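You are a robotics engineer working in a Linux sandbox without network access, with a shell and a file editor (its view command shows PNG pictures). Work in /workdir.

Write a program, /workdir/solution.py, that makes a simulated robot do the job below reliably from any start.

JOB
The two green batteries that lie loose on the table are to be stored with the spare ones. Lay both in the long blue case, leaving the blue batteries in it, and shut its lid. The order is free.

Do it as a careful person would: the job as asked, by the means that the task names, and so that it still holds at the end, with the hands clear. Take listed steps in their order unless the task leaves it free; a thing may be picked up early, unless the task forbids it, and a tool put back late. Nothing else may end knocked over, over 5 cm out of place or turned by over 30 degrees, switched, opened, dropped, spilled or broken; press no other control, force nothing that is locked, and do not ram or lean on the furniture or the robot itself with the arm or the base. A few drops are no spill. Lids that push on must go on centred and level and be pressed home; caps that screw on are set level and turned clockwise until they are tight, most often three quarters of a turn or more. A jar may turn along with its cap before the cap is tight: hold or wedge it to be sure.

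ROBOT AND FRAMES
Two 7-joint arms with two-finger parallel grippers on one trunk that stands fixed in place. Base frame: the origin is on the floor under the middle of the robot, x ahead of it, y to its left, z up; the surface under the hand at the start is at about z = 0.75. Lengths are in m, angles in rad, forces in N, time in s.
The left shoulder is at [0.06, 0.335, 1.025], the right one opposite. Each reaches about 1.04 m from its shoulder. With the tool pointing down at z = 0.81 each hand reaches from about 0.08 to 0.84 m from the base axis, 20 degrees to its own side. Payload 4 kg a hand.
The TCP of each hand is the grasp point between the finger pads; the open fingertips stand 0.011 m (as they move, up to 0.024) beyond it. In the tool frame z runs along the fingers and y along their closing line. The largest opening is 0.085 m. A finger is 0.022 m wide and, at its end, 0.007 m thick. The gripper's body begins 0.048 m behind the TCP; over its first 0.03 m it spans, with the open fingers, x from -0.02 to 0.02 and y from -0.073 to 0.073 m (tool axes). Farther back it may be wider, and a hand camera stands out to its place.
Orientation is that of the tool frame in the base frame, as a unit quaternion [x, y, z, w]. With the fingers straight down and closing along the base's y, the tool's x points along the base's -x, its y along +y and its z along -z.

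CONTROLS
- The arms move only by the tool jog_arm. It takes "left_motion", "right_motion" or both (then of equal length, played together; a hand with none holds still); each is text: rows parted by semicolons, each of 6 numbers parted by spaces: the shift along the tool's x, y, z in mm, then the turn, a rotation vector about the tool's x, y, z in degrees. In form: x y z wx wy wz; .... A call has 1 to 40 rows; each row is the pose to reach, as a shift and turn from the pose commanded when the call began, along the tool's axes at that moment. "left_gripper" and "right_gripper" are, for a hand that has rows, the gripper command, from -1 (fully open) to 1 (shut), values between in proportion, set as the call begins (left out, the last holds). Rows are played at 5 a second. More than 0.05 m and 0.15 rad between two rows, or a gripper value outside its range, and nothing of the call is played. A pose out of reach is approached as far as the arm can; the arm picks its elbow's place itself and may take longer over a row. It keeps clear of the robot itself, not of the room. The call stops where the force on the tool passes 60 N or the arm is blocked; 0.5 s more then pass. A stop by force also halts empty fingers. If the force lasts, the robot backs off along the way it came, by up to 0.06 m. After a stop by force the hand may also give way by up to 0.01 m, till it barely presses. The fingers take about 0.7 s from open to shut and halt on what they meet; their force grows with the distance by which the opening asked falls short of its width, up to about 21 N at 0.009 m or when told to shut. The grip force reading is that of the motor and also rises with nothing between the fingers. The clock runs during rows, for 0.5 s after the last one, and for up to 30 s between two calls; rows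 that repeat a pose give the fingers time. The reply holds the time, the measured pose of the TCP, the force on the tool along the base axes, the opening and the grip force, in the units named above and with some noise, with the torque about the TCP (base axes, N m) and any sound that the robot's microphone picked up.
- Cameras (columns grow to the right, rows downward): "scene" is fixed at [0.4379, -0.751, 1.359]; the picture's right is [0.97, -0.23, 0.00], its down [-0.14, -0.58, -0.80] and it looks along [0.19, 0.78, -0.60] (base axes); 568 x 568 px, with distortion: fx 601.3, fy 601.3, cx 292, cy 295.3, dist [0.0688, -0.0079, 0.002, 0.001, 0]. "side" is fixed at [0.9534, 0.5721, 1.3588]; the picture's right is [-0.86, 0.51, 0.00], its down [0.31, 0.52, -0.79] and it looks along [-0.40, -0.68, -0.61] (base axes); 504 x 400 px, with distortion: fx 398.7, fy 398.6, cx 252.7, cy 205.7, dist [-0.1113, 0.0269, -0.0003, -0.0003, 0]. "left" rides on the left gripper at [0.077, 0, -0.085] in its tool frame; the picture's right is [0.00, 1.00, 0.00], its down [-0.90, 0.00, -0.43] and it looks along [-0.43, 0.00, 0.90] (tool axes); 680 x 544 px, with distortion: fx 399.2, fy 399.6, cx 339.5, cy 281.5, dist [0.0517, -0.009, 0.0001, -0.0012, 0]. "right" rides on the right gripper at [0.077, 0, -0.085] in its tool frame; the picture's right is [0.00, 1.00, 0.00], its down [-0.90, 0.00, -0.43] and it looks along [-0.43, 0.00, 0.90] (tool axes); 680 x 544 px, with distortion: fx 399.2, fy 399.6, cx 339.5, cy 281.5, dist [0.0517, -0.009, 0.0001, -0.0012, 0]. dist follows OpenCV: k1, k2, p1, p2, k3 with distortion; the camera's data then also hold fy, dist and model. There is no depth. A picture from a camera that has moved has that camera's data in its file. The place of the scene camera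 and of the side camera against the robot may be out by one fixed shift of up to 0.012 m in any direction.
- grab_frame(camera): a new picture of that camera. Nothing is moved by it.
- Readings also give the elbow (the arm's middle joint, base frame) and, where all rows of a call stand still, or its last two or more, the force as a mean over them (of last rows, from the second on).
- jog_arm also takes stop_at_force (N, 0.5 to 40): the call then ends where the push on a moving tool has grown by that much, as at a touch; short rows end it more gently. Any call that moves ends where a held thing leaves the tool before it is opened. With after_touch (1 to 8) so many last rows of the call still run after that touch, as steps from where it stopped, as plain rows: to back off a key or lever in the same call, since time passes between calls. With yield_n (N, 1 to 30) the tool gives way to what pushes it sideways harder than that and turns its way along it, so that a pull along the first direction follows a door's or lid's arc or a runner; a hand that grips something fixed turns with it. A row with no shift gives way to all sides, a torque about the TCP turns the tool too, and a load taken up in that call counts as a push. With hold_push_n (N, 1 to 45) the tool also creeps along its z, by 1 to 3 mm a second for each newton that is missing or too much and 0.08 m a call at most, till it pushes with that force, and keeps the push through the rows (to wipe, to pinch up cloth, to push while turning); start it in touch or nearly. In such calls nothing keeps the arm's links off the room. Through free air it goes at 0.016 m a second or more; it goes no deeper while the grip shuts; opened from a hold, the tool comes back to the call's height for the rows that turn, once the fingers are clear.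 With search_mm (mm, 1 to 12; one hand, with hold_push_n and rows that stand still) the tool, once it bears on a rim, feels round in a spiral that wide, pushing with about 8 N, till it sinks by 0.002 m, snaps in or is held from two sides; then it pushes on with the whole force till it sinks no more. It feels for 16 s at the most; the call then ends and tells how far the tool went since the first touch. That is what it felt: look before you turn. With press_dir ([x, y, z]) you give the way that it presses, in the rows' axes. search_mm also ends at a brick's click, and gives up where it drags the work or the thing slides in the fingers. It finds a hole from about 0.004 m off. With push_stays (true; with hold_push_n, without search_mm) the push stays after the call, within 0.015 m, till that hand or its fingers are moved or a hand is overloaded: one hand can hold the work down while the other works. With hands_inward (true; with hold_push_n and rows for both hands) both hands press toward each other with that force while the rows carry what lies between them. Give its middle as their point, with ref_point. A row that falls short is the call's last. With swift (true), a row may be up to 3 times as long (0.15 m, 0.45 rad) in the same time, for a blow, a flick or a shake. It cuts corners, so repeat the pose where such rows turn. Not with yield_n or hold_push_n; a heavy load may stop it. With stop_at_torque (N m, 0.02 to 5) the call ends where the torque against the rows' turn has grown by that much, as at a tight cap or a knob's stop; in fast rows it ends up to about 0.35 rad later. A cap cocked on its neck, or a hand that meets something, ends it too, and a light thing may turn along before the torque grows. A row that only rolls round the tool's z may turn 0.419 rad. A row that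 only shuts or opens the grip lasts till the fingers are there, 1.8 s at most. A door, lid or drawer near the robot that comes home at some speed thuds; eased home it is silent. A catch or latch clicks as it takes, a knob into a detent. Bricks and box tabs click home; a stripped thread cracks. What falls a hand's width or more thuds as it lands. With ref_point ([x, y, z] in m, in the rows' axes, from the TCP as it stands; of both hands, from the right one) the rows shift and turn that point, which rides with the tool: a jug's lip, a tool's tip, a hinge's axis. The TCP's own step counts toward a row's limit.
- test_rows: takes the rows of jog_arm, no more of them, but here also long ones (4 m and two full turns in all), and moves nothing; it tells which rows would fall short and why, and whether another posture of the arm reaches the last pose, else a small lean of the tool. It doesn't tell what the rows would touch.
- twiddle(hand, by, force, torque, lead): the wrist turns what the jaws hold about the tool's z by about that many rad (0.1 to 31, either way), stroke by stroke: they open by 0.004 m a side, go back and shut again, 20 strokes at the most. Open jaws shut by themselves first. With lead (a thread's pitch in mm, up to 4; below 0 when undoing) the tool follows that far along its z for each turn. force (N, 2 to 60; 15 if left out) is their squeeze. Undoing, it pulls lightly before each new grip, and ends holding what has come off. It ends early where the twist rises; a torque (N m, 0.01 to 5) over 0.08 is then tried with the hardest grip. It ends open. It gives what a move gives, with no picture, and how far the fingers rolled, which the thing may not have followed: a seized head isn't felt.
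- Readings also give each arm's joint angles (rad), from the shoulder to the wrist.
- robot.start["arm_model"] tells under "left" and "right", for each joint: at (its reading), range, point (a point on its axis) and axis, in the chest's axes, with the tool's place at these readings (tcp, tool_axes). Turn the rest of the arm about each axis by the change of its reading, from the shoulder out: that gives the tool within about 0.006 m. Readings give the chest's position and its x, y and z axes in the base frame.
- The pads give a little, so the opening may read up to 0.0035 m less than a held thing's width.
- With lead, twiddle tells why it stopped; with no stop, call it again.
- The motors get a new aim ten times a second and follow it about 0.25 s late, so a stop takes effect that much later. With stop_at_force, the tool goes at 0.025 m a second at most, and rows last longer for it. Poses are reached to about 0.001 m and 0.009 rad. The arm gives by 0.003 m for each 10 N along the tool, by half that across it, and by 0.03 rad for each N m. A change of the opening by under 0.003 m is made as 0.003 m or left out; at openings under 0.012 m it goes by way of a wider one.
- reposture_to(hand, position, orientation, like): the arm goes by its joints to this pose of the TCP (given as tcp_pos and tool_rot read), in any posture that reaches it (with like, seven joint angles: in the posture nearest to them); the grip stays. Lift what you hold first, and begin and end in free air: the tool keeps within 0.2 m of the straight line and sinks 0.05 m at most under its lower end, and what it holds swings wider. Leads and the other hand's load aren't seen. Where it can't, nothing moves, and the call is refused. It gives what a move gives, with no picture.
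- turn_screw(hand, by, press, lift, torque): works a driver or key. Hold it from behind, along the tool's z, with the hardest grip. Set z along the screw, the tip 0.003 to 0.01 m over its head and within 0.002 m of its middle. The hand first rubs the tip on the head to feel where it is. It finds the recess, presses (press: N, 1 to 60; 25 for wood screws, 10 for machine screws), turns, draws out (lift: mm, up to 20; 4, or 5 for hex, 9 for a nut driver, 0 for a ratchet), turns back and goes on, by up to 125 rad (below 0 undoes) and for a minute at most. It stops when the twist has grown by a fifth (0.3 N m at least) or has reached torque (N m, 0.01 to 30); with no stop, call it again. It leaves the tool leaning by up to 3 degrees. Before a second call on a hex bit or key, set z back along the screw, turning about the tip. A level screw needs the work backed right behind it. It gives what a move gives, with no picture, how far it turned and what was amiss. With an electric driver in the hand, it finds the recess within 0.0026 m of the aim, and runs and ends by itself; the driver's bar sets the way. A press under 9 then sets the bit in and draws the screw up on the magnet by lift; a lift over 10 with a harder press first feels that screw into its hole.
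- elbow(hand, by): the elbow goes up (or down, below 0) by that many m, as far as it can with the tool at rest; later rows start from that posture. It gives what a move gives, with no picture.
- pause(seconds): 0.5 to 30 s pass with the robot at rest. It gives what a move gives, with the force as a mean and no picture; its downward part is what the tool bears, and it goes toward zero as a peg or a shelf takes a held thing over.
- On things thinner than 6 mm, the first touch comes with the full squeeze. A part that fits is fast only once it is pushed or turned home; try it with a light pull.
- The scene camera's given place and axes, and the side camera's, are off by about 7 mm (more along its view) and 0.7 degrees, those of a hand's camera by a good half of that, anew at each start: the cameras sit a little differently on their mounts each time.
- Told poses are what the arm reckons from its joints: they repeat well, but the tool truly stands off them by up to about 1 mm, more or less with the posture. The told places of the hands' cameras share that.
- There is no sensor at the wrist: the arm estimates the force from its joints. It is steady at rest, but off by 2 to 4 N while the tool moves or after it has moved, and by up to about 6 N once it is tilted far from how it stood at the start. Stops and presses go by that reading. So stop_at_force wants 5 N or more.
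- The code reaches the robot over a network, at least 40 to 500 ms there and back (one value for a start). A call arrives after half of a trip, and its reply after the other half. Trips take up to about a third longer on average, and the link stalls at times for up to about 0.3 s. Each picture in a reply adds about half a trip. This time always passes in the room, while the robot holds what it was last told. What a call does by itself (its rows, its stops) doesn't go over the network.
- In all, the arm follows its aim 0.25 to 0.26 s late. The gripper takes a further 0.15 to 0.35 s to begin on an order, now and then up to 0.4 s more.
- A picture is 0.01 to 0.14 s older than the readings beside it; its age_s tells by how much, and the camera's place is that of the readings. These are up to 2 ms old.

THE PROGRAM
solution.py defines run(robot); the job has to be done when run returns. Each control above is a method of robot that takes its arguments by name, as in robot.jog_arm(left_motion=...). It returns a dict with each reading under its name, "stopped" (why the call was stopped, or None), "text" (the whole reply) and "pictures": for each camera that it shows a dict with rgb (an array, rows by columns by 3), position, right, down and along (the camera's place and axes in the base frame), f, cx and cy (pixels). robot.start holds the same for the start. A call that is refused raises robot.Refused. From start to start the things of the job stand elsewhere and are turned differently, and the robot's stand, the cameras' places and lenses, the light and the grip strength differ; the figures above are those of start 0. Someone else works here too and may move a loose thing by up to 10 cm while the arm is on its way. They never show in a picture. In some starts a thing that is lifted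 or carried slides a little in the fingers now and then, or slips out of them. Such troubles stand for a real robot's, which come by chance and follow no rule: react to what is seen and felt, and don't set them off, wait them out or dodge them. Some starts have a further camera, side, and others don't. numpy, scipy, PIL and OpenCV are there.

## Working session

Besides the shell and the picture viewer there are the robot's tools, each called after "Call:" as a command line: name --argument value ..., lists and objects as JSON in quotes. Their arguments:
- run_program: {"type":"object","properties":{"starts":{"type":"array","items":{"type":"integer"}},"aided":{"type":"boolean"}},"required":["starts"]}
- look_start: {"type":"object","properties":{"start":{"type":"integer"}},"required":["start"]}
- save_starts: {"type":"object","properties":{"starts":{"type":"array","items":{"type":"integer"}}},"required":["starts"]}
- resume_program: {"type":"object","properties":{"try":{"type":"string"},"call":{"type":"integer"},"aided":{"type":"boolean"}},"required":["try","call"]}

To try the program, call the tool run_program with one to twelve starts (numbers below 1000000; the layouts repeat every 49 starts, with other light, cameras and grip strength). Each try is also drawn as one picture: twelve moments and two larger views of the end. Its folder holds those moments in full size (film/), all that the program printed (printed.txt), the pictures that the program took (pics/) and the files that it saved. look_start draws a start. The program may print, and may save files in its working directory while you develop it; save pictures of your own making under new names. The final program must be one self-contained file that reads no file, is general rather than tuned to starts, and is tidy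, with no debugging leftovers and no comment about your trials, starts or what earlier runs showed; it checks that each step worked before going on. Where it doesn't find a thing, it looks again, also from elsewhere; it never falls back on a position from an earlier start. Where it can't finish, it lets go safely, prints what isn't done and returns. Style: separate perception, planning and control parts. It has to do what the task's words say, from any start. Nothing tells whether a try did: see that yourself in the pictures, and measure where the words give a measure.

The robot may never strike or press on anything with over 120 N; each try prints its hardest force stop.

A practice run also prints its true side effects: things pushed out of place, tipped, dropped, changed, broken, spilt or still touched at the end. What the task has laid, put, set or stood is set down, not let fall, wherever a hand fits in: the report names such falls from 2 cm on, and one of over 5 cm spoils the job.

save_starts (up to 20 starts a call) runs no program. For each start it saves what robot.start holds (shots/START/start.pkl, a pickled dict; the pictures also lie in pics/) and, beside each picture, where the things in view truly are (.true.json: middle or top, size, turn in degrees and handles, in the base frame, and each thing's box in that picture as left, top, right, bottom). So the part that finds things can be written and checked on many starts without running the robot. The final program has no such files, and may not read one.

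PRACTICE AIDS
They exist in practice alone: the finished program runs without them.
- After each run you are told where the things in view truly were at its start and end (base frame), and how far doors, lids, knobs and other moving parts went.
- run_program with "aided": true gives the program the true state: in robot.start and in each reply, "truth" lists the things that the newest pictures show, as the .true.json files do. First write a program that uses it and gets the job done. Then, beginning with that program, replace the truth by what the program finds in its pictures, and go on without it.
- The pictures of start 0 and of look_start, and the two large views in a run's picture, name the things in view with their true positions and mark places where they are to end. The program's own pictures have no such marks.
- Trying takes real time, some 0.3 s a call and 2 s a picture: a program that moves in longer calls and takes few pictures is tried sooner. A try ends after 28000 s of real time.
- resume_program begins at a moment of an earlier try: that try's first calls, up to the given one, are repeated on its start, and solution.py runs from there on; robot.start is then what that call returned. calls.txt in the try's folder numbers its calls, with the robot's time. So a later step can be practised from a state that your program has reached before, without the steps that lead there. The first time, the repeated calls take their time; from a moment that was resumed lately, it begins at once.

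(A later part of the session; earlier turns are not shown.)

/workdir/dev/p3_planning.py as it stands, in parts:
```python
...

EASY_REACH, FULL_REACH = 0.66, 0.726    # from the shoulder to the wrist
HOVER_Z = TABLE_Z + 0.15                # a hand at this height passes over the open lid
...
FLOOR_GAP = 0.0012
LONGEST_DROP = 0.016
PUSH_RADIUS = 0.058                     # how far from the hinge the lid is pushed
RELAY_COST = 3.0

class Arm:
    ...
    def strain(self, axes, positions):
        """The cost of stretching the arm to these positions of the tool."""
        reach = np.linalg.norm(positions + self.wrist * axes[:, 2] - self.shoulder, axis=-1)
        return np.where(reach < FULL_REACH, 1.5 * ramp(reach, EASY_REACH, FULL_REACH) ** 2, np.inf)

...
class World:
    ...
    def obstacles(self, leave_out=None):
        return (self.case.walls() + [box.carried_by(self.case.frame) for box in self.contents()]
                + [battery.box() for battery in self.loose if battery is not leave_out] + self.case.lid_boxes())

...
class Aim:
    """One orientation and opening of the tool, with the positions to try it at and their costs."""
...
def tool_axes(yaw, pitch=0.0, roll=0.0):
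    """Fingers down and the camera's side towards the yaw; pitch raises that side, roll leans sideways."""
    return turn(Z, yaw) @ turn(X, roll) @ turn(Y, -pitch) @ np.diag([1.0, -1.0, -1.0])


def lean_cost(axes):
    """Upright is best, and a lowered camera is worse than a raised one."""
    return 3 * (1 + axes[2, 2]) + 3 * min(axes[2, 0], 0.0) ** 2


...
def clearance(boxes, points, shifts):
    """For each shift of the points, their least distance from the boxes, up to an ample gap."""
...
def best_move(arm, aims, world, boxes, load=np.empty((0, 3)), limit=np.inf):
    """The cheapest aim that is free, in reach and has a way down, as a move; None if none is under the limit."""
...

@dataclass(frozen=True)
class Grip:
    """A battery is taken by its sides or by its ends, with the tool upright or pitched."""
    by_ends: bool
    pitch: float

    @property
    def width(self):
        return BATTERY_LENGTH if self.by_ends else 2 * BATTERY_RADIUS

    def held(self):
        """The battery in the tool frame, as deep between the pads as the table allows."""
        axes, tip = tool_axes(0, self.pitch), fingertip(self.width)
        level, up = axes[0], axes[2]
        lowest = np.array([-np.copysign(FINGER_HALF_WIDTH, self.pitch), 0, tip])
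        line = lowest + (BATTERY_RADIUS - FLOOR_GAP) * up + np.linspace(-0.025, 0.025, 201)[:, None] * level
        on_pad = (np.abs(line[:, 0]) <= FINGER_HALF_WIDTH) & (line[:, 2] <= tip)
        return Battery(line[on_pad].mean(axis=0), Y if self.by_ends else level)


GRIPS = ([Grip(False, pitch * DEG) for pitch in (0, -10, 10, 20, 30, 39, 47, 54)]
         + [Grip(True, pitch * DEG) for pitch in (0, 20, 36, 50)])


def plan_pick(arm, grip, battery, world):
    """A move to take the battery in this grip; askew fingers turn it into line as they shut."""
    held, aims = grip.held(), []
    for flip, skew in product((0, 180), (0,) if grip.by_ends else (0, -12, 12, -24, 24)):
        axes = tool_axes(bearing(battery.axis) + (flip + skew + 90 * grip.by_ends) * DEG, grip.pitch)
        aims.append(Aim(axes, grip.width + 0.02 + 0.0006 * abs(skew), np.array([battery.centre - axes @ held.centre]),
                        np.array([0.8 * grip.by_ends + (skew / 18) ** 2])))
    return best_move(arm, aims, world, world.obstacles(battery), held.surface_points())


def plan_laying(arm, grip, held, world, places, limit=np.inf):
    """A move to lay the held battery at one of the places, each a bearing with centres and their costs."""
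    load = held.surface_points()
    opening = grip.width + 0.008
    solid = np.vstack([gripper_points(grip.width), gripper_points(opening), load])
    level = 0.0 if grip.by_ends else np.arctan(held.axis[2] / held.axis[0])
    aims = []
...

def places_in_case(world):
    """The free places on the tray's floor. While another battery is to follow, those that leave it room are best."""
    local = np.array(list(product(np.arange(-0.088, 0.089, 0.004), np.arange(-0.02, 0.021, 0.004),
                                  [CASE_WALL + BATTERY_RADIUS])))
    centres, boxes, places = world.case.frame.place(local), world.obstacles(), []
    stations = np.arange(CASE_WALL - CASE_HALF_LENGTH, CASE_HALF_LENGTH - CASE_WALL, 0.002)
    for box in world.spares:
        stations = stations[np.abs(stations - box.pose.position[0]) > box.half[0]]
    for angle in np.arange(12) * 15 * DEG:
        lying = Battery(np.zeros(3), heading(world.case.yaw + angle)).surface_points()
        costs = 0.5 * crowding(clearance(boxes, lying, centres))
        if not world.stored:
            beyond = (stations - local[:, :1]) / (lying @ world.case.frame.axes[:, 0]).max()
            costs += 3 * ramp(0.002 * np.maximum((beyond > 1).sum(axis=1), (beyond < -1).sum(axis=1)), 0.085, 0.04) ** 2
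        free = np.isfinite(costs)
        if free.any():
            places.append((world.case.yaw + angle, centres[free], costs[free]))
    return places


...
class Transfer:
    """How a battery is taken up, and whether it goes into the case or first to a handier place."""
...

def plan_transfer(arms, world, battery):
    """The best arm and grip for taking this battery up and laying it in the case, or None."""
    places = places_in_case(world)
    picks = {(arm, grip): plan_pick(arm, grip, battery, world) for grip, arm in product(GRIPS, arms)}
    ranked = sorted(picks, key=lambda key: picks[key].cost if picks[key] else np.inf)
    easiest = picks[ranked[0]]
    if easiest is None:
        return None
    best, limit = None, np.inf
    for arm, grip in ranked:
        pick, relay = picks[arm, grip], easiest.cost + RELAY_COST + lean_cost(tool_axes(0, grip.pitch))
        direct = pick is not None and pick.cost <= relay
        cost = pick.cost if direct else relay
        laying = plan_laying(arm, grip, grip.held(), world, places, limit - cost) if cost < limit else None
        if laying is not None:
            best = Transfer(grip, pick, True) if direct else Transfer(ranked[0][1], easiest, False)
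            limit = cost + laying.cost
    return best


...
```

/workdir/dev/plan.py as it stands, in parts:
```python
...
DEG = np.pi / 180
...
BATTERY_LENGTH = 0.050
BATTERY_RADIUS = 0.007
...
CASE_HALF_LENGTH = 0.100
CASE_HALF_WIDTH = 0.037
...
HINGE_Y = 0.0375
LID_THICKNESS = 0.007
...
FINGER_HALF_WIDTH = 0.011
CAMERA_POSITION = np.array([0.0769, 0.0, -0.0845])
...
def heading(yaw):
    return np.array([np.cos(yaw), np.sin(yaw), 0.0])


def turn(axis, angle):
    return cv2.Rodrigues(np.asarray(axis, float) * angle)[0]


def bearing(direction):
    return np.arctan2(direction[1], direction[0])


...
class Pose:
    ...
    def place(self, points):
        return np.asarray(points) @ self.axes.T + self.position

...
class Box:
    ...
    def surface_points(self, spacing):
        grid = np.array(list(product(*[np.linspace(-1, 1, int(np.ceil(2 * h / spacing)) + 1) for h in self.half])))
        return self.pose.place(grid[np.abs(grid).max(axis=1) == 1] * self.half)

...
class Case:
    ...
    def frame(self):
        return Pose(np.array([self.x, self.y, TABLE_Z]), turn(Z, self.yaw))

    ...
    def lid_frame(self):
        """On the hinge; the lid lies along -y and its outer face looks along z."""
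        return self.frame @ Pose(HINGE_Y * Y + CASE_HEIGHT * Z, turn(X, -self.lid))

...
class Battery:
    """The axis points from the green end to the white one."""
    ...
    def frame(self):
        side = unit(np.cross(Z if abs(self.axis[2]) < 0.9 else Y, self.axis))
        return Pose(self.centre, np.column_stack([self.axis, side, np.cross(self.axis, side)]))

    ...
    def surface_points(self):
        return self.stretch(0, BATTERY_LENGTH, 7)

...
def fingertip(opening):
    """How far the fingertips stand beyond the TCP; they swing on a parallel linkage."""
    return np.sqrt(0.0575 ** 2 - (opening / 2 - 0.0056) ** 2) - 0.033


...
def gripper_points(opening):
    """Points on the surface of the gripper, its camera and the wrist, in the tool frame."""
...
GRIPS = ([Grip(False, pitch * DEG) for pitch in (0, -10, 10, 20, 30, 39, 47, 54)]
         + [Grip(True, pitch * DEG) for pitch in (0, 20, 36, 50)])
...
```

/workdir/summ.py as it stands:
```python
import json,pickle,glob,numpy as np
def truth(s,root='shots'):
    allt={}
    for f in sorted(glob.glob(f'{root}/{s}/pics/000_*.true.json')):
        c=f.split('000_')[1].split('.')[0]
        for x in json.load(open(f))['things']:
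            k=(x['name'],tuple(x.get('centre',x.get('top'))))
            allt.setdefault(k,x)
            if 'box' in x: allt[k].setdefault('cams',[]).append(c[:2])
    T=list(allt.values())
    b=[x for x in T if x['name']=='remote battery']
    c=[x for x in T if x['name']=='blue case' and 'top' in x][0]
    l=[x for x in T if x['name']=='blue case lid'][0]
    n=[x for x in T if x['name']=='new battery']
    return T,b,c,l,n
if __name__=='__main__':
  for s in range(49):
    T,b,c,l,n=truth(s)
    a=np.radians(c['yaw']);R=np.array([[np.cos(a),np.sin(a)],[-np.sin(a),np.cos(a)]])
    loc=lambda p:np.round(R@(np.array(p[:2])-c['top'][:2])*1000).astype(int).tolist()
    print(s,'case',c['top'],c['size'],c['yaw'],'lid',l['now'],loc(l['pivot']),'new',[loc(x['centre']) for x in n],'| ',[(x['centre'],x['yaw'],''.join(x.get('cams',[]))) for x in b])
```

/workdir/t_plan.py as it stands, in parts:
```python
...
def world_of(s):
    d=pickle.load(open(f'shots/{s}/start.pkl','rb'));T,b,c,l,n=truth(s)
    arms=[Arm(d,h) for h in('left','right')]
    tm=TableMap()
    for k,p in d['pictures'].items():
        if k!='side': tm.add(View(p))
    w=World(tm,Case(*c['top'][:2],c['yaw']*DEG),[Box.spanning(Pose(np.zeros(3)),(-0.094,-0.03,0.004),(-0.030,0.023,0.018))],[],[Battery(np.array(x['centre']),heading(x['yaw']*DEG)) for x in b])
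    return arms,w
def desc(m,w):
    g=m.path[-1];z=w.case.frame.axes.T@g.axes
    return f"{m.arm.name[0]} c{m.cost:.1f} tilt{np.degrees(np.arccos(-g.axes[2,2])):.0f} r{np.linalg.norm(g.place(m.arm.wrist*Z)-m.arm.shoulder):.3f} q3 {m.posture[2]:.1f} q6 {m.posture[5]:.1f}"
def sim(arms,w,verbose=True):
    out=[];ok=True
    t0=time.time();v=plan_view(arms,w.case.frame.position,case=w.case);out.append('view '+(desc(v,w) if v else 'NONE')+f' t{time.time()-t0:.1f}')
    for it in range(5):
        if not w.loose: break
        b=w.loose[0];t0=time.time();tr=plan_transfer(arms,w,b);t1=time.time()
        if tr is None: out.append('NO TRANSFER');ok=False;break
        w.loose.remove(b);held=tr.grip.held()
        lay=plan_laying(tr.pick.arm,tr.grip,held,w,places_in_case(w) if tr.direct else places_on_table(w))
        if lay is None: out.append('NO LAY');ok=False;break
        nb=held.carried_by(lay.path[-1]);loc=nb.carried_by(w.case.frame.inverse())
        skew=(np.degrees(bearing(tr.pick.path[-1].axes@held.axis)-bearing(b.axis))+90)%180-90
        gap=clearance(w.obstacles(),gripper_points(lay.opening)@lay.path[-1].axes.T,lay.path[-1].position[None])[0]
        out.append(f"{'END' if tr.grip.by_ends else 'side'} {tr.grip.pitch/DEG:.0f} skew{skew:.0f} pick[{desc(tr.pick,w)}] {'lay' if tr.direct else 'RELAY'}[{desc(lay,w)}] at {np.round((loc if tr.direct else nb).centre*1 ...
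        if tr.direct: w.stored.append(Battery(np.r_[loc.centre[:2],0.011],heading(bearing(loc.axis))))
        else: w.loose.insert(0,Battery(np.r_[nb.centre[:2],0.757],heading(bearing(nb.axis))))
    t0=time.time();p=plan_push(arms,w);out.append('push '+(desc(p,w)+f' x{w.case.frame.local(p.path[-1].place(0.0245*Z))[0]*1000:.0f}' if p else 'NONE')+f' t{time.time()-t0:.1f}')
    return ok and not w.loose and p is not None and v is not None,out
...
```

```bash
cd /workdir && cat > t_brute.py <<'EOF'
import sys
from t_plan import *
s=int(sys.argv[1]);arms,w=world_of(s);w.case.lid=float(sys.argv[2])*DEG;w.loose=[]
REACH=float(sys.argv[3]);OFF=eval(sys.argv[4])
boxes=w.obstacles();F=w.case.frame
local=np.array(list(product(np.arange(-0.02,0.089,0.004),np.arange(-0.024,0.021,0.004),[0.011])));C=F.place(local)
res=[]
for arm in arms:
  for grip in GRIPS:
    for off in (OFF if not grip.by_ends else (0,)):
      held=grip.held();held=Battery(held.centre+off*held.axis,held.axis);load=held.surface_points();op=grip.width+0.008
      solid=np.vstack([gripper_points(grip.width),gripper_points(op),load]);level=0 if grip.by_ends else grip.pitch
      for dp,roll in product(range(-50,51,10),range(-50,51,10)):
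        pitch=level+dp*DEG
        if not -21*DEG<pitch<66*DEG: continue
        L=tool_axes(0,pitch,roll*DEG);drop=((held.centre-solid)@L[2]).max()-0.007
        if drop>0.018: continue
        for yaw in range(0,360,10):
          R=turn(Z,w.case.yaw+yaw*DEG-bearing(L@held.axis))@L
          for d in {round(drop+0.0006,4),0.0185}:
            P=C+d*Z-R@held.centre
            ok=np.linalg.norm(P+arm.wrist*R[:,2]-arm.shoulder,axis=1)<REACH
            if not ok.any(): continue
            g=np.zeros(len(C));g[ok]=clearance(boxes,Battery(np.zeros(3),heading(w.case.yaw+yaw*DEG)).surface_points(),C[ok]);ok&=g>0.0015
            if not ok.any(): continue
            g[ok]=clearance(boxes,np.vstack([gripper_points(op),load])@R.T,P[ok]);ok&=g>0.0015
            for i in np.where(ok)[0]: res.append((round(local[i,0]*1000),round(local[i,1]*1000),round(g[i]*1000,1),arm.name,grip.by_ends,round(grip.pitch/DEG),off,dp,roll,yaw,round(d*1000)))
best={}
for r in res:
    k=(r[0]//8,min(r[9]%180,180-r[9]%180)>40,r[10]>15)
    if k not in best or r[2]>best[k][2]: best[k]=r
for k in sorted(best): print(best[k])
EOF
(python t_brute.py 4 80 0.73 "(0,0.014)" > /tmp/a.txt & sleep 1; python t_brute.py 4 93 0.73 "(0,0.014)" > /tmp/b.txt; wait); echo 80; cat /tmp/a.txt; echo 93; cat /tmp/b.txt
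```

```text
80
(36, -12, np.float64(2.3), 'left', False, 47, 0.014, -30, 50, 150, 18)
(36, -4, np.float64(1.8), 'left', False, 10, 0.014, -20, 50, 110, 18)
(44, -8, np.float64(2.3), 'left', False, 54, 0.014, -50, 50, 150, 12)
(44, -12, np.float64(5.7), 'left', False, 47, 0.014, -30, 50, 150, 18)
(44, -4, np.float64(4.2), 'left', False, 20, 0.014, -20, 50, 120, 18)
(48, -12, np.float64(6.1), 'left', False, 54, 0.014, -50, 50, 150, 12)
(52, -12, np.float64(7.7), 'left', False, 54, 0.014, -50, 50, 150, 18)
(52, -4, np.float64(2.5), 'left', False, 10, 0.014, -20, 50, 110, 10)
(52, -4, np.float64(6.9), 'left', False, 20, 0.014, -20, 50, 120, 18)
(56, -16, np.float64(3.5), 'left', False, 54, 0.014, -40, 40, 160, 12)
(56, -12, np.float64(7.0), 'left', False, 54, 0.014, -50, 50, 150, 18)
(56, -4, np.float64(2.8), 'left', False, 0, 0.014, 10, 40, 120, 13)
(56, -4, np.float64(5.6), 'left', False, 10, 0.014, -20, 50, 110, 18)
(64, -16, np.float64(3.3), 'left', False, 54, 0.014, -50, 40, 160, 14)
(64, -16, np.float64(4.5), 'left', False, 54, 0.014, -30, 40, 160, 18)
(64, -4, np.float64(4.5), 'left', False, 10, 0.014, -20, 40, 110, 18)
(80, -4, np.float64(1.9), 'left', False, 10, 0.014, -30, 40, 100, 18)
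93
(-12, -4, np.float64(2.0), 'left', False, 10, 0.014, -30, 50, 110, 18)
(-8, 0, np.float64(1.5), 'left', False, 0, 0.014, -20, 50, 100, 12)
(-8, 0, np.float64(2.1), 'left', False, 0, 0.014, -20, 50, 100, 18)
(0, 0, np.float64(1.5), 'left', False, 0, 0.014, -20, 50, 100, 12)
(0, -4, np.float64(3.0), 'left', False, 20, 0.014, -30, 50, 120, 18)
(8, 4, np.float64(2.0), 'left', False, 10, 0.014, -20, 50, 110, 10)
(12, 0, np.float64(6.6), 'left', False, 10, 0.014, -20, 50, 110, 18)
(16, -8, np.float64(2.3), 'left', False, 39, 0.014, -40, 50, 140, 10)
(20, -12, np.float64(4.1), 'left', False, 47, 0.014, -40, 50, 150, 18)
(16, -4, np.float64(3.7), 'left', False, 30, 0.014, -50, 40, 120, 14)
(16, 0, np.float64(7.7), 'left', False, 10, 0.014, -20, 50, 110, 18)
(24, -12, np.float64(2.6), 'left', False, 47, 0.014, -50, 50, 150, 12)
(28, -8, np.float64(6.1), 'left', False, 39, 0.014, -40, 50, 140, 18)
(28, -4, np.float64(6.6), 'left', False, 20, 0.014, -40, 40, 110, 12)
(28, -4, np.float64(7.9), 'left', False, 20, 0.014, -40, 40, 110, 18)
(36, -12, np.float64(6.6), 'left', False, 47, 0.014, -50, 50, 150, 18)
(32, -4, np.float64(6.3), 'left', False, 20, 0.014, -40, 40, 110, 12)
(32, -4, np.float64(7.9), 'left', False, 20, 0.014, -40, 40, 110, 18)
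(44, -8, np.float64(6.2), 'left', False, 39, 0.014, -40, 40, 140, 12)
(44, -8, np.float64(7.8), 'left', False, 54, 0.014, -50, 50, 150, 18)
(44, -4, np.float64(7.8), 'left', False, 39, 0.014, -50, 40, 130, 14)
(44, -4, np.float64(10.4), 'left', False, 39, 0.014, -50, 40, 130, 18)
(48, -8, np.float64(8.9), 'left', False, 39, 0.014, -40, 40, 140, 12)
(52, -12, np.float64(11.2), 'left', False, 47, 0.014, -40, 40, 150, 18)
(52, -4, np.float64(11.0), 'left', False, 39, 0.014, -50, 40, 130, 14)
(52, -4, np.float64(11.5), 'left', False, 20, 0.014, -30, 40, 120, 18)
(56, -16, np.float64(7.7), 'left', False, 54, 0.014, -50, 40, 160, 14)
(56, -12, np.float64(10.2), 'left', False, 47, 0.014, -50, 40, 150, 18)
(56, -4, np.float64(8.0), 'left', False, 39, 0.014, -50, 40, 130, 14)
(56, -4, np.float64(11.3), 'left', False, 39, 0.014, -50, 40, 130, 18)
(64, -16, np.float64(5.1), 'left', False, 54, 0, -40, 40, 160, 12)
(64, -8, np.float64(6.3), 'left', False, 47, 0, -50, 40, 140, 18)
(64, -4, np.float64(5.2), 'left', False, 30, 0.014, -50, 30, 110, 15)
(64, 0, np.float64(7.6), 'left', False, 10, 0.014, -30, 30, 100, 18)
(76, 0, np.float64(2.8), 'left', False, 54, 0.014, -50, -30, 260, 15)
(72, -4, np.float64(5.6), 'left', False, 39, 0.014, -50, 30, 130, 18)
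(80, -4, np.float64(2.7), 'left', False, 54, 0.014, -50, -30, 270, 15)
(80, 0, np.float64(5.5), 'left', False, 54, 0.014, -50, -30, 260, 18)
```

```bash
cd /workdir && python - <<'EOF'
p='/workdir/dev/p3_planning.py';s=open(p).read()
a=s.index('@dataclass(frozen=True)\nclass Grip');b=s.index('def places_in_case')
s=s[:a]+'''@dataclass(frozen=True)
class Grip:
    """A battery is taken by its sides or its ends, upright or pitched, and at or short of its middle."""
    pitch: float
    by_ends: bool = False
    overhang: float = 0.0

    @property
    def width(self):
        return BATTERY_LENGTH if self.by_ends else 2 * BATTERY_RADIUS

    @property
    def cost(self):
        return 1.0 * self.by_ends + 60 * self.overhang

    def held(self):
        """The battery in the tool frame, as deep between the pads as the table allows."""
        axes, tip = tool_axes(0, self.pitch), fingertip(self.width)
        level, up = axes[0], axes[2]
        lowest = np.array([-np.copysign(FINGER_HALF_WIDTH, self.pitch), 0, tip])
        line = lowest + (BATTERY_RADIUS - FLOOR_GAP) * up + np.linspace(-0.025, 0.025, 201)[:, None] * level
        on_pad = (np.abs(line[:, 0]) <= FINGER_HALF_WIDTH) & (line[:, 2] <= tip)
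        return Battery(line[on_pad].mean(axis=0) + self.overhang * level, Y if self.by_ends else level)


GRIPS = ([Grip(pitch * DEG) for pitch in (0, -10, 10, 20, 30, 39, 47, 54)]
         + [Grip(pitch * DEG, overhang=0.013) for pitch in (0, 15, 30, 45)]
         + [Grip(pitch * DEG, by_ends=True) for pitch in (0, 20, 36, 50)])


def plan_pick(arm, grip, battery, world):
    """A move to take the battery in this grip; askew fingers turn it into line as they shut."""
    held, aims = grip.held(), []
    for flip, skew in product((0, 180), (0,) if grip.by_ends or grip.overhang else (0, -12, 12, -24, 24)):
        axes = tool_axes(bearing(battery.axis) + (flip + skew + 90 * grip.by_ends) * DEG, grip.pitch)
        aims.append(Aim(axes, grip.width + 0.02 + 0.0006 * abs(skew), np.array([battery.centre - axes @ held.centre]),
                        np.array([grip.cost + (skew / 16) ** 2])))
    return best_move(arm, aims, world, world.obstacles(battery), held.surface_points())


def plan_laying(arm, grip, held, world, places, limit=np.inf):
    """A move to lay the held battery at one of the places, each a bearing with centres and their costs."""
    opening, load = grip.width + 0.008, held.surface_points()
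    solid = np.vstack([gripper_points(grip.width), gripper_points(opening), load])
    level = 0.0 if grip.by_ends else np.arctan(held.axis[2] / held.axis[0])
    aims = []
    for pitch, roll in product(level + np.arange(-50, 51, 10) * DEG, np.arange(-50, 51, 10) * DEG):
        leaning = tool_axes(0, pitch, roll)
        least_drop = ((held.centre - solid) @ leaning[2]).max() - BATTERY_RADIUS + FLOOR_GAP / 2
        if least_drop > LONGEST_DROP or not -21 * DEG < pitch < 58 * DEG:
            continue
        for drop, (yaw, centres, costs), flip in product((least_drop, LONGEST_DROP), places, (0, np.pi)):
            costs = costs + (drop / 0.0055) ** 2
            hopeful = costs + lean_cost(leaning) < limit
            if hopeful.any():
                axes = turn(Z, yaw + flip - bearing(leaning @ held.axis)) @ leaning
                positions = centres[hopeful] + drop * Z - axes @ held.centre
                behind_lid = (axes @ CAMERA_POSITION) @ world.case.frame.axes[:, 1] > 0
                aims.append(Aim(axes, opening, positions, costs[hopeful] + 0.3 * behind_lid))
    return best_move(arm, aims, world, world.obstacles(), load, limit)


'''+s[b:]
a=s.index('def plan_transfer')
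s=s[:a]+'''def plan_transfer(arms, world, battery, laying_limit=np.inf):
    """The best arm and grip for taking this battery up and laying it in the case, or None."""
    places = places_in_case(world)
    picks = {(arm, grip): plan_pick(arm, grip, battery, world) for grip, arm in product(GRIPS, arms)}
    ranked = sorted(picks, key=lambda key: picks[key].cost if picks[key] else np.inf)
    easiest = picks[ranked[0]]
    if easiest is None:
        return None
    best, limit = None, np.inf
    for arm, grip in ranked:
        pick, relayed = picks[arm, grip], easiest.cost + RELAY_COST + grip.cost + lean_cost(tool_axes(0, grip.pitch))
        direct = pick is not None and pick.cost <= relayed
        cost = pick.cost if direct else relayed
        laying = plan_laying(arm, grip, grip.held(), world, places, min(limit - cost, laying_limit))
        if laying is not None:
            best = Transfer(grip, pick, True) if direct else Transfer(ranked[0][1], easiest, False)
            limit = cost + laying.cost
    return best


def touching_lid(case, angle, side, axes, station):
    """Where shut fingers touch the lid at this angle, on its outside (1) or inside (-1), this far along it."""
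    lid = replace(case, lid=angle).lid_frame @ Pose(LID_THICKNESS / 2 * Z)
    position = lid.place((station, -PUSH_RADIUS, 0)) - fingertip(0) * axes[:, 2]
    x, y, z = lid.local(gripper_points(0) @ axes.T + position).T
    over = (np.abs(x) < CASE_HALF_LENGTH + 0.004) & (y < 0) & (y > -HINGE_Y - CASE_HALF_WIDTH - 0.002)
    return Pose(position + side * (LID_THICKNESS / 2 - (side * z[over]).min()) * lid.axes[:, 2], axes)


def plan_push(arms, world, angle):
    """A move that brings shut fingers next to the lid, from where they can push it to this angle, or None."""
    case, stations, best = world.case, np.arange(-0.08, 0.081, 0.02), None
    side = np.sign(case.lid - angle)
    for arm in arms:
        aims = []
        for yaw, pitch in product(np.arange(12) * 30 * DEG, np.array([0, 12, 24, 34, 43, 52]) * DEG):
            axes = tool_axes(case.yaw + yaw, pitch)
            first, last = (touching_lid(case, lid, side, axes, 0.0).position + np.outer(stations, case.frame.axes[:, 0])
                           for lid in (case.lid, angle))
            costs = arm.strain(axes, last) + (stations / 0.07) ** 2 + 0.15 * (1 + np.sin(yaw))
            aims.append(Aim(axes, 0.0, first + 0.014 * side * case.lid_frame.axes[:, 2], costs))
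        best = best_move(arm, aims, world, world.obstacles(), limit=best.cost if best else np.inf) or best
    return best


def lid_arc(case, start, angle):
    """The poses by which the fingers, from their start next to the lid, push it to this angle."""
    station = case.frame.local(start.place(fingertip(0) * Z))[0]
    return [touching_lid(case, lid, np.sign(case.lid - angle), start.axes, station)
            for lid in np.linspace(case.lid, angle, int(abs(case.lid - angle) / (6 * DEG)) + 2)]
'''
s=s.replace("EASY_REACH, FULL_REACH = 0.66, 0.726","EASY_REACH, FULL_REACH = 0.66, 0.729")
s=s.replace("LONGEST_DROP = 0.016","LONGEST_DROP = 0.017")
s=s.replace("RELAY_COST = 3.0","LID_WIDE = 93 * DEG\nRELAY_COST = 3.0                        # of setting a battery down on the way and taking it anew\nEASY_LAYING_COST = 2.6")
open(p,'w').write(s)
s=open('t_plan.py').read()
s=s.replace("tr=plan_transfer(arms,w,b);t1=time.time()","""tr=plan_transfer(arms,w,b,EASY_LAYING_COST)
        if tr is None:
            if w.case.lid<88*DEG:
                p=plan_push(arms,w,LID_WIDE);out.append('OPEN '+(desc(p,w)+f' x{w.case.frame.local(p.path[-1].place(0.0245*Z))[0]*1000:.0f}' if p else 'NONE'))
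                if p: w.case.lid=92*DEG
            tr=plan_transfer(arms,w,b)
        t1=time.time()""")
s=s.replace("p=plan_push(arms,w);","p=plan_push(arms,w,0);").replace("{tr.grip.pitch/DEG:.0f}","{tr.grip.pitch/DEG:.0f}{'+' if tr.grip.overhang else ''}")
open('t_plan.py','w').write(s)
EOF
python t_plan.py "range(0,49,2)" > /tmp/a.txt &  sleep 1; python t_plan.py "range(1,49,2)" > /tmp/b.txt; wait; cat /tmp/a.txt /tmp/b.txt | grep -v "view\|push\|OK" | sed 's/ q3 [-0-9.]* q6 [-0-9.]*//g' | cut -c1-200
```

```text
1594
0
    side -10 skew0 pick[r c0.2 tilt10 r0.678] lay[r c0.7 tilt10 r0.538] at [60  0 12] yaw-90 gap10.5 t0.9+0.2
    side -10 skew0 pick[l c0.4 tilt10 r0.690] lay[l c0.9 tilt10 r0.645] at [16  0 12] yaw-75 gap9.3 t0.9+0.2
2
    side 15+ skew0 pick[r c1.4 tilt15 r0.698] lay[r c2.0 tilt21 r0.680] at [ 8  0 15] yaw90 gap7.2 t1.6+0.2
    side 54 skew-12 pick[l c2.6 tilt54 r0.710] RELAY[l c1.8 tilt55 r0.544] at [630  90 759] yaw-20 gap12.0 t2.8+0.0
    side 0+ skew0 pick[r c1.2 tilt0 r0.698] lay[r c2.5 tilt20 r0.696] at [52  0 16] yaw90 gap7.0 t3.1+0.2
4
    OPEN l c3.3 tilt52 r0.709 x80
    side 10 skew0 pick[r c0.0 tilt10 r0.656] RELAY[r c0.1 tilt10 r0.610] at [600   0 758] yaw-139 gap12.0 t12.0+0.0
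    side 15+ skew0 pick[l c0.9 tilt15 r0.537] lay[l c5.5 tilt40 r0.720] at [52  0 18] yaw120 gap4.7 t5.8+0.2
    side 30+ skew0 pick[l c1.2 tilt30 r0.645] lay[l c12.1 tilt44 r0.729] at [16 -4 25] yaw120 gap1.7 t10.1+0.5
6
    side 47 skew0 pick[l c1.0 tilt47 r0.676] lay[l c1.6 tilt47 r0.638] at [60  0 12] yaw90 gap7.1 t1.1+0.2
    side -10 skew0 pick[l c0.4 tilt10 r0.687] lay[l c0.9 tilt10 r0.666] at [16  0 12] yaw-75 gap9.3 t0.9+0.2
8
    END 36 skew-0 pick[r c1.6 tilt36 r0.655] lay[r c2.1 tilt0 r0.683] at [44 -8 12] yaw180 gap7.9 t0.9+0.3
    END 20 skew0 pick[l c1.2 tilt20 r0.594] lay[l c1.9 tilt30 r0.426] at [44 16 12] yaw-0 gap4.5 t1.0+0.3
10
    side 10 skew0 pick[l c1.4 tilt10 r0.724] lay[l c1.8 tilt10 r0.662] at [60 -4 16] yaw-90 gap7.9 t2.9+0.4
    side 0+ skew0 pick[l c1.9 tilt0 r0.721] lay[l c1.7 tilt0 r0.672] at [16  0 12] yaw105 gap4.9 t3.3+0.5
12
    side -10 skew0 pick[r c0.1 tilt10 r0.664] lay[r c0.7 tilt10 r0.602] at [60  0 12] yaw-90 gap10.5 t0.8+0.2
    side -10 skew0 pick[l c0.2 tilt10 r0.672] lay[l c0.9 tilt10 r0.530] at [16  0 12] yaw-75 gap9.3 t1.1+0.3
14
    side 20 skew0 pick[r c0.5 tilt20 r0.691] lay[r c1.0 tilt20 r0.604] at [60  0 12] yaw90 gap10.5 t0.7+0.3
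    side 30 skew0 pick[l c0.8 tilt30 r0.694] lay[l c1.3 tilt30 r0.603] at [16  0 12] yaw90 gap11.5 t0.8+0.3
16
    side 30 skew0 pick[l c0.4 tilt30 r0.672] lay[l c1.4 tilt30 r0.644] at [60  0 12] yaw105 gap9.1 t1.2+0.3
    side 20 skew0 pick[l c0.2 tilt20 r0.588] lay[l c1.5 tilt22 r0.660] at [12  0 13] yaw105 gap12.0 t1.2+0.3
18
    side -10 skew0 pick[r c0.1 tilt10 r0.556] lay[r c1.1 tilt14 r0.677] at [60  0 13] yaw-90 gap8.9 t0.9+0.2
    side -10 skew0 pick[l c0.2 tilt10 r0.667] lay[l c0.9 tilt10 r0.654] at [16  0 12] yaw-75 gap9.3 t0.8+0.2
20
    side 30 skew0 pick[r c0.7 tilt30 r0.691] lay[r c1.8 tilt31 r0.688] at [ 8  0 13] yaw90 gap11.1 t0.8+0.2
    side 30 skew-12 pick[l c1.1 tilt30 r0.678] RELAY[l c0.7 tilt30 r0.549] at [630 -90 758] yaw-3 gap12.0 t1.3+0.0
    side 39 skew0 pick[r c0.7 tilt39 r0.522] lay[r c1.7 tilt40 r0.688] at [56  0 13] yaw60 gap7.6 t1.2+0.2
22
    side 30 skew0 pick[r c0.4 tilt30 r0.555] lay[r c1.4 tilt30 r0.681] at [ 4  0 12] yaw90 gap8.5 t1.0+0.2
    side 47 skew0 pick[l c1.0 tilt47 r0.465] lay[l c2.1 tilt48 r0.676] at [60  0 13] yaw60 gap7.8 t1.5+0.3
24
    side 20 skew0 pick[r c0.2 tilt20 r0.654] lay[r c1.8 tilt22 r0.680] at [ 8  0 13] yaw75 gap9.8 t1.0+0.3
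    side 20 skew-0 pick[l c1.0 tilt20 r0.711] lay[l c1.9 tilt22 r0.672] at [56  0 15] yaw90 gap9.5 t1.3+0.4
26
    side -10 skew0 pick[r c0.1 tilt10 r0.597] lay[r c0.8 tilt10 r0.675] at [60  0 12] yaw-90 gap10.5 t1.0+0.2
    side 20 skew0 pick[l c0.2 tilt20 r0.614] lay[l c1.1 tilt20 r0.657] at [ 8  0 12] yaw90 gap12.0 t1.0+0.3
28
    side -10 skew0 pick[r c0.1 tilt10 r0.646] lay[r c1.5 tilt14 r0.677] at [ 8  0 13] yaw-90 gap10.0 t1.3+0.3
    side -10 skew0 pick[l c0.1 tilt10 r0.522] lay[l c0.8 tilt10 r0.673] at [60  0 12] yaw-90 gap10.5 t1.2+0.3
30
    side 20 skew0 pick[r c0.2 tilt20 r0.491] lay[r c1.1 tilt20 r0.665] at [60  0 12] yaw90 gap10.5 t1.0+0.2
    side -10 skew0 pick[l c0.3 tilt10 r0.679] lay[l c1.1 tilt10 r0.685] at [12  0 12] yaw-75 gap9.3 t1.2+0.3
32
    side -10 skew0 pick[r c0.4 tilt10 r0.592] lay[r c0.8 tilt10 r0.674] at [60  0 12] yaw-90 gap10.5 t0.9+0.2
    side -10 skew0 pick[l c0.2 tilt10 r0.667] lay[l c0.9 tilt10 r0.523] at [12  0 12] yaw-75 gap9.3 t1.0+0.3
34
    side 39 skew12 pick[r c1.6 tilt39 r0.673] lay[r c1.5 tilt39 r0.643] at [60  0 12] yaw90 gap10.5 t0.8+0.3
    side 20 skew0 pick[l c0.2 tilt20 r0.580] lay[l c1.3 tilt22 r0.662] at [16  0 13] yaw90 gap10.2 t1.3+0.3
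36
    OPEN l c0.7 tilt12 r0.691 x40
    END 36 skew0 pick[r c1.6 tilt36 r0.637] RELAY[r c0.0 tilt0 r0.616] at [570   0 758] yaw-119 gap12.0 t8.3+0.0
    side 10 skew0 pick[l c0.0 tilt10 r0.553] lay[l c1.6 tilt14 r0.675] at [60 -4 13] yaw-90 gap6.7 t1.1+0.3
    side 10 skew0 pick[l c0.0 tilt10 r0.468] lay[l c2.3 tilt20 r0.719] at [16  0 15] yaw-90 gap8.7 t1.9+0.3
38
    side -10 skew0 pick[r c0.1 tilt10 r0.618] lay[r c0.7 tilt10 r0.659] at [60  0 12] yaw-90 gap10.5 t1.0+0.2
    side -10 skew0 pick[r c0.3 tilt10 r0.673] lay[r c0.9 tilt10 r0.645] at [12  0 12] yaw-75 gap9.3 t2.0+0.3
40
    END 50 skew0 pick[r c2.2 tilt50 r0.680] lay[r c2.6 tilt30 r0.658] at [44 -8 12] yaw-0 gap8.5 t0.6+0.2
    side 30 skew0 pick[l c0.6 tilt30 r0.648] RELAY[l c1.2 tilt31 r0.579] at [ 630 -120  759] yaw16 gap12.0 t2.0+0.1
    END 20 skew0 pick[r c1.2 tilt20 r0.529] lay[r c2.0 tilt30 r0.674] at [44 16 12] yaw-0 gap4.5 t1.9+0.1
42
    side 0 skew0 pick[r c0.2 tilt0 r0.648] RELAY[r c0.5 tilt0 r0.661] at [540 120 758] yaw-163 gap12.0 t2.3+0.0
    side 0 skew0 pick[l c0.0 tilt0 r0.527] lay[l c1.5 tilt10 r0.678] at [60 -4 13] yaw-90 gap7.0 t1.3+0.3
    side 0+ skew0 pick[l c0.8 tilt0 r0.658] lay[l c2.2 tilt20 r0.673] at [16  0 16] yaw90 gap9.0 t2.9+0.2
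44
    side -10 skew0 pick[r c0.1 tilt10 r0.587] lay[r c0.7 tilt10 r0.579] at [60  0 12] yaw-90 gap10.5 t1.2+0.3
    side 20 skew-0 pick[l c0.2 tilt20 r0.671] lay[l c1.1 tilt20 r0.312] at [ 8  0 12] yaw90 gap12.0 t1.3+0.4
46
    side 39 skew0 pick[r c0.7 tilt39 r0.566] lay[r c1.8 tilt39 r0.663] at [ 4  0 12] yaw60 gap7.6 t0.9+0.2
    END 20 skew0 pick[l c1.2 tilt20 r0.671] RELAY[l c0.0 tilt0 r0.610] at [570   0 758] yaw168 gap12.0 t1.2+0.0
    side 47 skew-0 pick[r c1.0 tilt47 r0.543] lay[r c1.7 tilt47 r0.676] at [52  0 12] yaw60 gap7.3 t1.4+0.2
48
    side 20 skew0 pick[r c0.2 tilt20 r0.609] lay[r c1.4 tilt20 r0.688] at [ 4  0 12] yaw90 gap8.5 t0.9+0.3
    side 30 skew0 pick[r c0.6 tilt30 r0.685] lay[r c1.3 tilt30 r0.656] at [52  0 12] yaw90 gap12.0 t1.5+0.3
1594
1
    side -10 skew0 pick[r c0.1 tilt10 r0.657] lay[r c0.7 tilt10 r0.593] at [60  0 12] yaw-90 gap10.5 t1.0+0.2
    side -10 skew0 pick[l c0.4 tilt10 r0.687] lay[l c0.9 tilt10 r0.673] at [12  0 12] yaw-75 gap9.3 t1.2+0.3
3
    END 50 skew-0 pick[l c2.2 tilt50 r0.679] RELAY[l c1.7 tilt0 r0.646] at [690 210 758] yaw-118 gap12.0 t1.3+0.0
    side 0 skew0 pick[l c0.0 tilt0 r0.644] lay[l c1.4 tilt10 r0.655] at [60 -4 13] yaw-90 gap7.0 t1.0+0.3
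    side -10 skew0 pick[r c0.1 tilt10 r0.655] lay[r c1.1 tilt10 r0.678] at [12  0 12] yaw-75 gap9.3 t1.8+0.3
5
    side -10 skew-0 pick[r c0.2 tilt10 r0.619] lay[r c0.7 tilt10 r0.654] at [60  0 12] yaw-90 gap10.5 t0.9+0.2
    side 20 skew0 pick[l c0.2 tilt20 r0.634] lay[l c1.1 tilt20 r0.596] at [16  0 12] yaw90 gap11.5 t0.9+0.3
7
    side 47 skew12 pick[r c2.0 tilt47 r0.697] lay[r c1.8 tilt47 r0.636] at [60  0 12] yaw120 gap7.1 t0.6+0.2
    side 20 skew0 pick[l c0.3 tilt20 r0.616] lay[l c1.1 tilt20 r0.659] at [ 8  0 12] yaw90 gap11.1 t1.4+0.3
9
    side 15+ skew0 pick[r c1.5 tilt15 r0.703] lay[r c2.0 tilt21 r0.675] at [ 8  0 15] yaw90 gap7.2 t4.7+0.3
    side -10 skew0 pick[l c0.3 tilt10 r0.677] lay[l c0.7 tilt10 r0.580] at [56  0 12] yaw-90 gap12.0 t1.3+0.2
11
    side 0 skew0 pick[r c0.0 tilt0 r0.578] lay[r c1.6 tilt10 r0.683] at [60 -4 13] yaw-90 gap7.0 t1.0+0.3
    side 15+ skew0 pick[l c1.3 tilt15 r0.695] lay[l c2.4 tilt30 r0.690] at [ 8  0 15] yaw105 gap7.8 t1.7+0.2
13
    END 50 skew0 pick[l c3.3 tilt50 r0.723] lay[l c2.2 tilt0 r0.642] at [44 -8 12] yaw180 gap6.8 t1.1+0.3
    OPEN l c0.3 tilt0 r0.645 x-40
    END 36 skew0 pick[l c2.0 tilt36 r0.696] lay[l c1.5 tilt10 r0.668] at [44 20 11] yaw180 gap5.1 t4.5+0.2
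15
    OPEN l c0.8 tilt34 r0.652 x-20
    side -10 skew0 pick[l c0.7 tilt10 r0.702] lay[l c3.0 tilt30 r0.701] at [12  0 17] yaw90 gap9.6 t3.8+0.2
    side 15+ skew0 pick[l c0.9 tilt15 r0.558] lay[l c4.7 tilt30 r0.725] at [60  0 19] yaw75 gap7.7 t4.7+0.3
17
    side 39 skew0 pick[r c1.1 tilt39 r0.695] lay[r c1.5 tilt39 r0.420] at [60  0 12] yaw90 gap10.5 t0.8+0.3
    side 39 skew-12 pick[r c1.6 tilt39 r0.693] lay[r c1.4 tilt39 r0.521] at [12  0 12] yaw60 gap9.4 t1.1+0.3
19
    OPEN r c0.7 tilt12 r0.692 x-40
    side 10 skew0 pick[r c0.0 tilt10 r0.625] lay[r c2.1 tilt20 r0.710] at [ 8  0 15] yaw-90 gap8.7 t4.3+0.3
    side 0 skew0 pick[l c0.0 tilt0 r0.496] RELAY[l c0.0 tilt0 r0.610] at [570   0 758] yaw-108 gap12.0 t3.1+0.0
    side 0+ skew0 pick[r c0.8 tilt0 r0.605] lay[r c2.6 tilt22 r0.701] at [52  0 16] yaw90 gap7.4 t2.7+0.2
21
    OPEN l c0.4 tilt12 r0.667 x40
    side 0 skew0 pick[r c0.0 tilt0 r0.634] RELAY[r c0.0 tilt0 r0.595] at [570 -30 758] yaw-120 gap12.0 t8.3+0.0
    side 0 skew0 pick[l c0.0 tilt0 r0.627] lay[l c1.1 tilt10 r0.702] at [56  0 13] yaw-90 gap12.0 t0.8+0.2
    side 0 skew0 pick[l c0.0 tilt0 r0.542] lay[l c1.3 tilt10 r0.711] at [ 8  0 13] yaw-90 gap10.9 t1.3+0.2
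23
    side 39 skew0 pick[r c0.7 tilt39 r0.456] lay[r c2.2 tilt40 r0.673] at [ 8  0 13] yaw60 gap8.3 t1.2+0.2
    side 0 skew0 pick[l c0.0 tilt0 r0.662] RELAY[l c0.1 tilt0 r0.586] at [540   0 758] yaw-50 gap12.0 t2.4+0.0
    side 45+ skew0 pick[r c1.7 tilt45 r0.527] lay[r c2.4 tilt40 r0.693] at [60  0 15] yaw60 gap9.6 t2.5+0.3
25
    side -10 skew0 pick[r c0.1 tilt10 r0.643] lay[r c0.7 tilt10 r0.644] at [60  0 12] yaw-90 gap10.5 t1.0+0.2
    side 47 skew0 pick[r c1.1 tilt47 r0.685] lay[r c1.6 tilt47 r0.619] at [16  0 12] yaw60 gap7.3 t2.0+0.2
27
    side -10 skew0 pick[l c0.1 tilt10 r0.642] lay[l c0.7 tilt10 r0.521] at [60  0 12] yaw-90 gap10.5 t1.0+0.2
    side 39 skew0 pick[l c1.0 tilt39 r0.690] lay[l c1.4 tilt39 r0.616] at [16  0 12] yaw120 gap9.4 t1.0+0.5
29
    side 30 skew0 pick[r c0.4 tilt30 r0.547] lay[r c1.6 tilt31 r0.669] at [ 8  0 13] yaw90 gap11.1 t1.1+0.3
    side 39 skew0 pick[r c0.7 tilt39 r0.549] lay[r c1.5 tilt40 r0.657] at [56  0 13] yaw60 gap7.6 t1.2+0.3
31
    OPEN l c0.8 tilt34 r0.661 x-20
    side -10 skew0 pick[r c0.2 tilt10 r0.679] lay[r c3.3 tilt30 r0.714] at [12  0 17] yaw90 gap9.6 t4.3+0.2
    side 15+ skew0 pick[l c0.9 tilt15 r0.493] lay[l c4.5 tilt30 r0.721] at [60  0 19] yaw75 gap7.7 t6.5+0.3
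33
    END 36 skew-0 pick[r c1.6 tilt36 r0.645] lay[r c2.0 tilt0 r0.650] at [44 -8 12] yaw180 gap7.9 t0.8+0.3
    END 20 skew0 pick[l c1.2 tilt20 r0.624] lay[l c1.9 tilt30 r0.565] at [44 16 12] yaw-0 gap4.5 t1.3+0.2
35
    side -10 skew-0 pick[r c0.2 tilt10 r0.660] lay[r c1.0 tilt14 r0.655] at [56  0 13] yaw-90 gap12.0 t0.8+0.2
    side 30 skew0 pick[l c0.4 tilt30 r0.596] lay[l c1.4 tilt30 r0.657] at [12  0 12] yaw120 gap10.0 t1.1+0.3
37
    side -10 skew0 pick[r c0.1 tilt10 r0.550] lay[r c0.7 tilt10 r0.581] at [60  0 12] yaw-90 gap10.5 t1.1+0.2
    side 15+ skew0 pick[l c1.0 tilt15 r0.617] lay[l c2.1 tilt30 r0.641] at [20  0 15] yaw75 gap7.8 t2.3+0.3
39
    side 20 skew0 pick[r c0.2 tilt20 r0.662] lay[r c2.2 tilt22 r0.702] at [ 8  0 13] yaw75 gap9.8 t1.7+0.4
    side 20 skew0 pick[l c0.3 tilt20 r0.670] RELAY[l c0.4 tilt20 r0.522] at [630  60 758] yaw-65 gap12.0 t2.2+0.1
    side -10 skew0 pick[r c0.2 tilt10 r0.670] lay[r c2.5 tilt22 r0.700] at [56  0 16] yaw-90 gap10.0 t1.9+0.3
41
    side -10 skew0 pick[r c0.1 tilt10 r0.650] lay[r c0.8 tilt10 r0.675] at [60  0 12] yaw-90 gap10.5 t0.8+0.2
    side 39 skew-12 pick[r c1.4 tilt39 r0.669] lay[r c1.5 tilt39 r0.676] at [16  0 12] yaw120 gap9.4 t0.9+0.3
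43
    END 50 skew0 pick[l c2.3 tilt50 r0.685] lay[l c2.1 tilt10 r0.558] at [44  0 12] yaw180 gap8.5 t0.9+0.3
    END 20 skew0 pick[l c1.7 tilt20 r0.592] lay[l c2.1 tilt0 r0.556] at [ 44 -20  12] yaw-0 gap4.0 t1.8+0.2
45
    OPEN l c1.5 tilt43 r0.688 x20
    side 20 skew0 pick[l c0.2 tilt20 r0.647] lay[l c3.6 tilt31 r0.712] at [56  0 18] yaw-105 gap7.9 t7.9+0.3
    side 15+ skew0 pick[l c0.9 tilt15 r0.595] lay[l c5.6 tilt40 r0.718] at [ 4  0 18] yaw105 gap2.9 t5.4+0.3
47
    side -10 skew0 pick[r c1.1 tilt10 r0.713] lay[r c0.7 tilt10 r0.620] at [60  0 12] yaw-90 gap10.5 t0.9+0.2
    END 36 skew-0 pick[l c1.6 tilt36 r0.673] RELAY[l c0.6 tilt0 r0.637] at [660 120 758] yaw-175 gap12.0 t1.9+0.0
    side -10 skew0 pick[l c0.1 tilt10 r0.582] lay[l c1.2 tilt14 r0.669] at [16  0 13] yaw-90 gap10.0 t1.3+0.2
```

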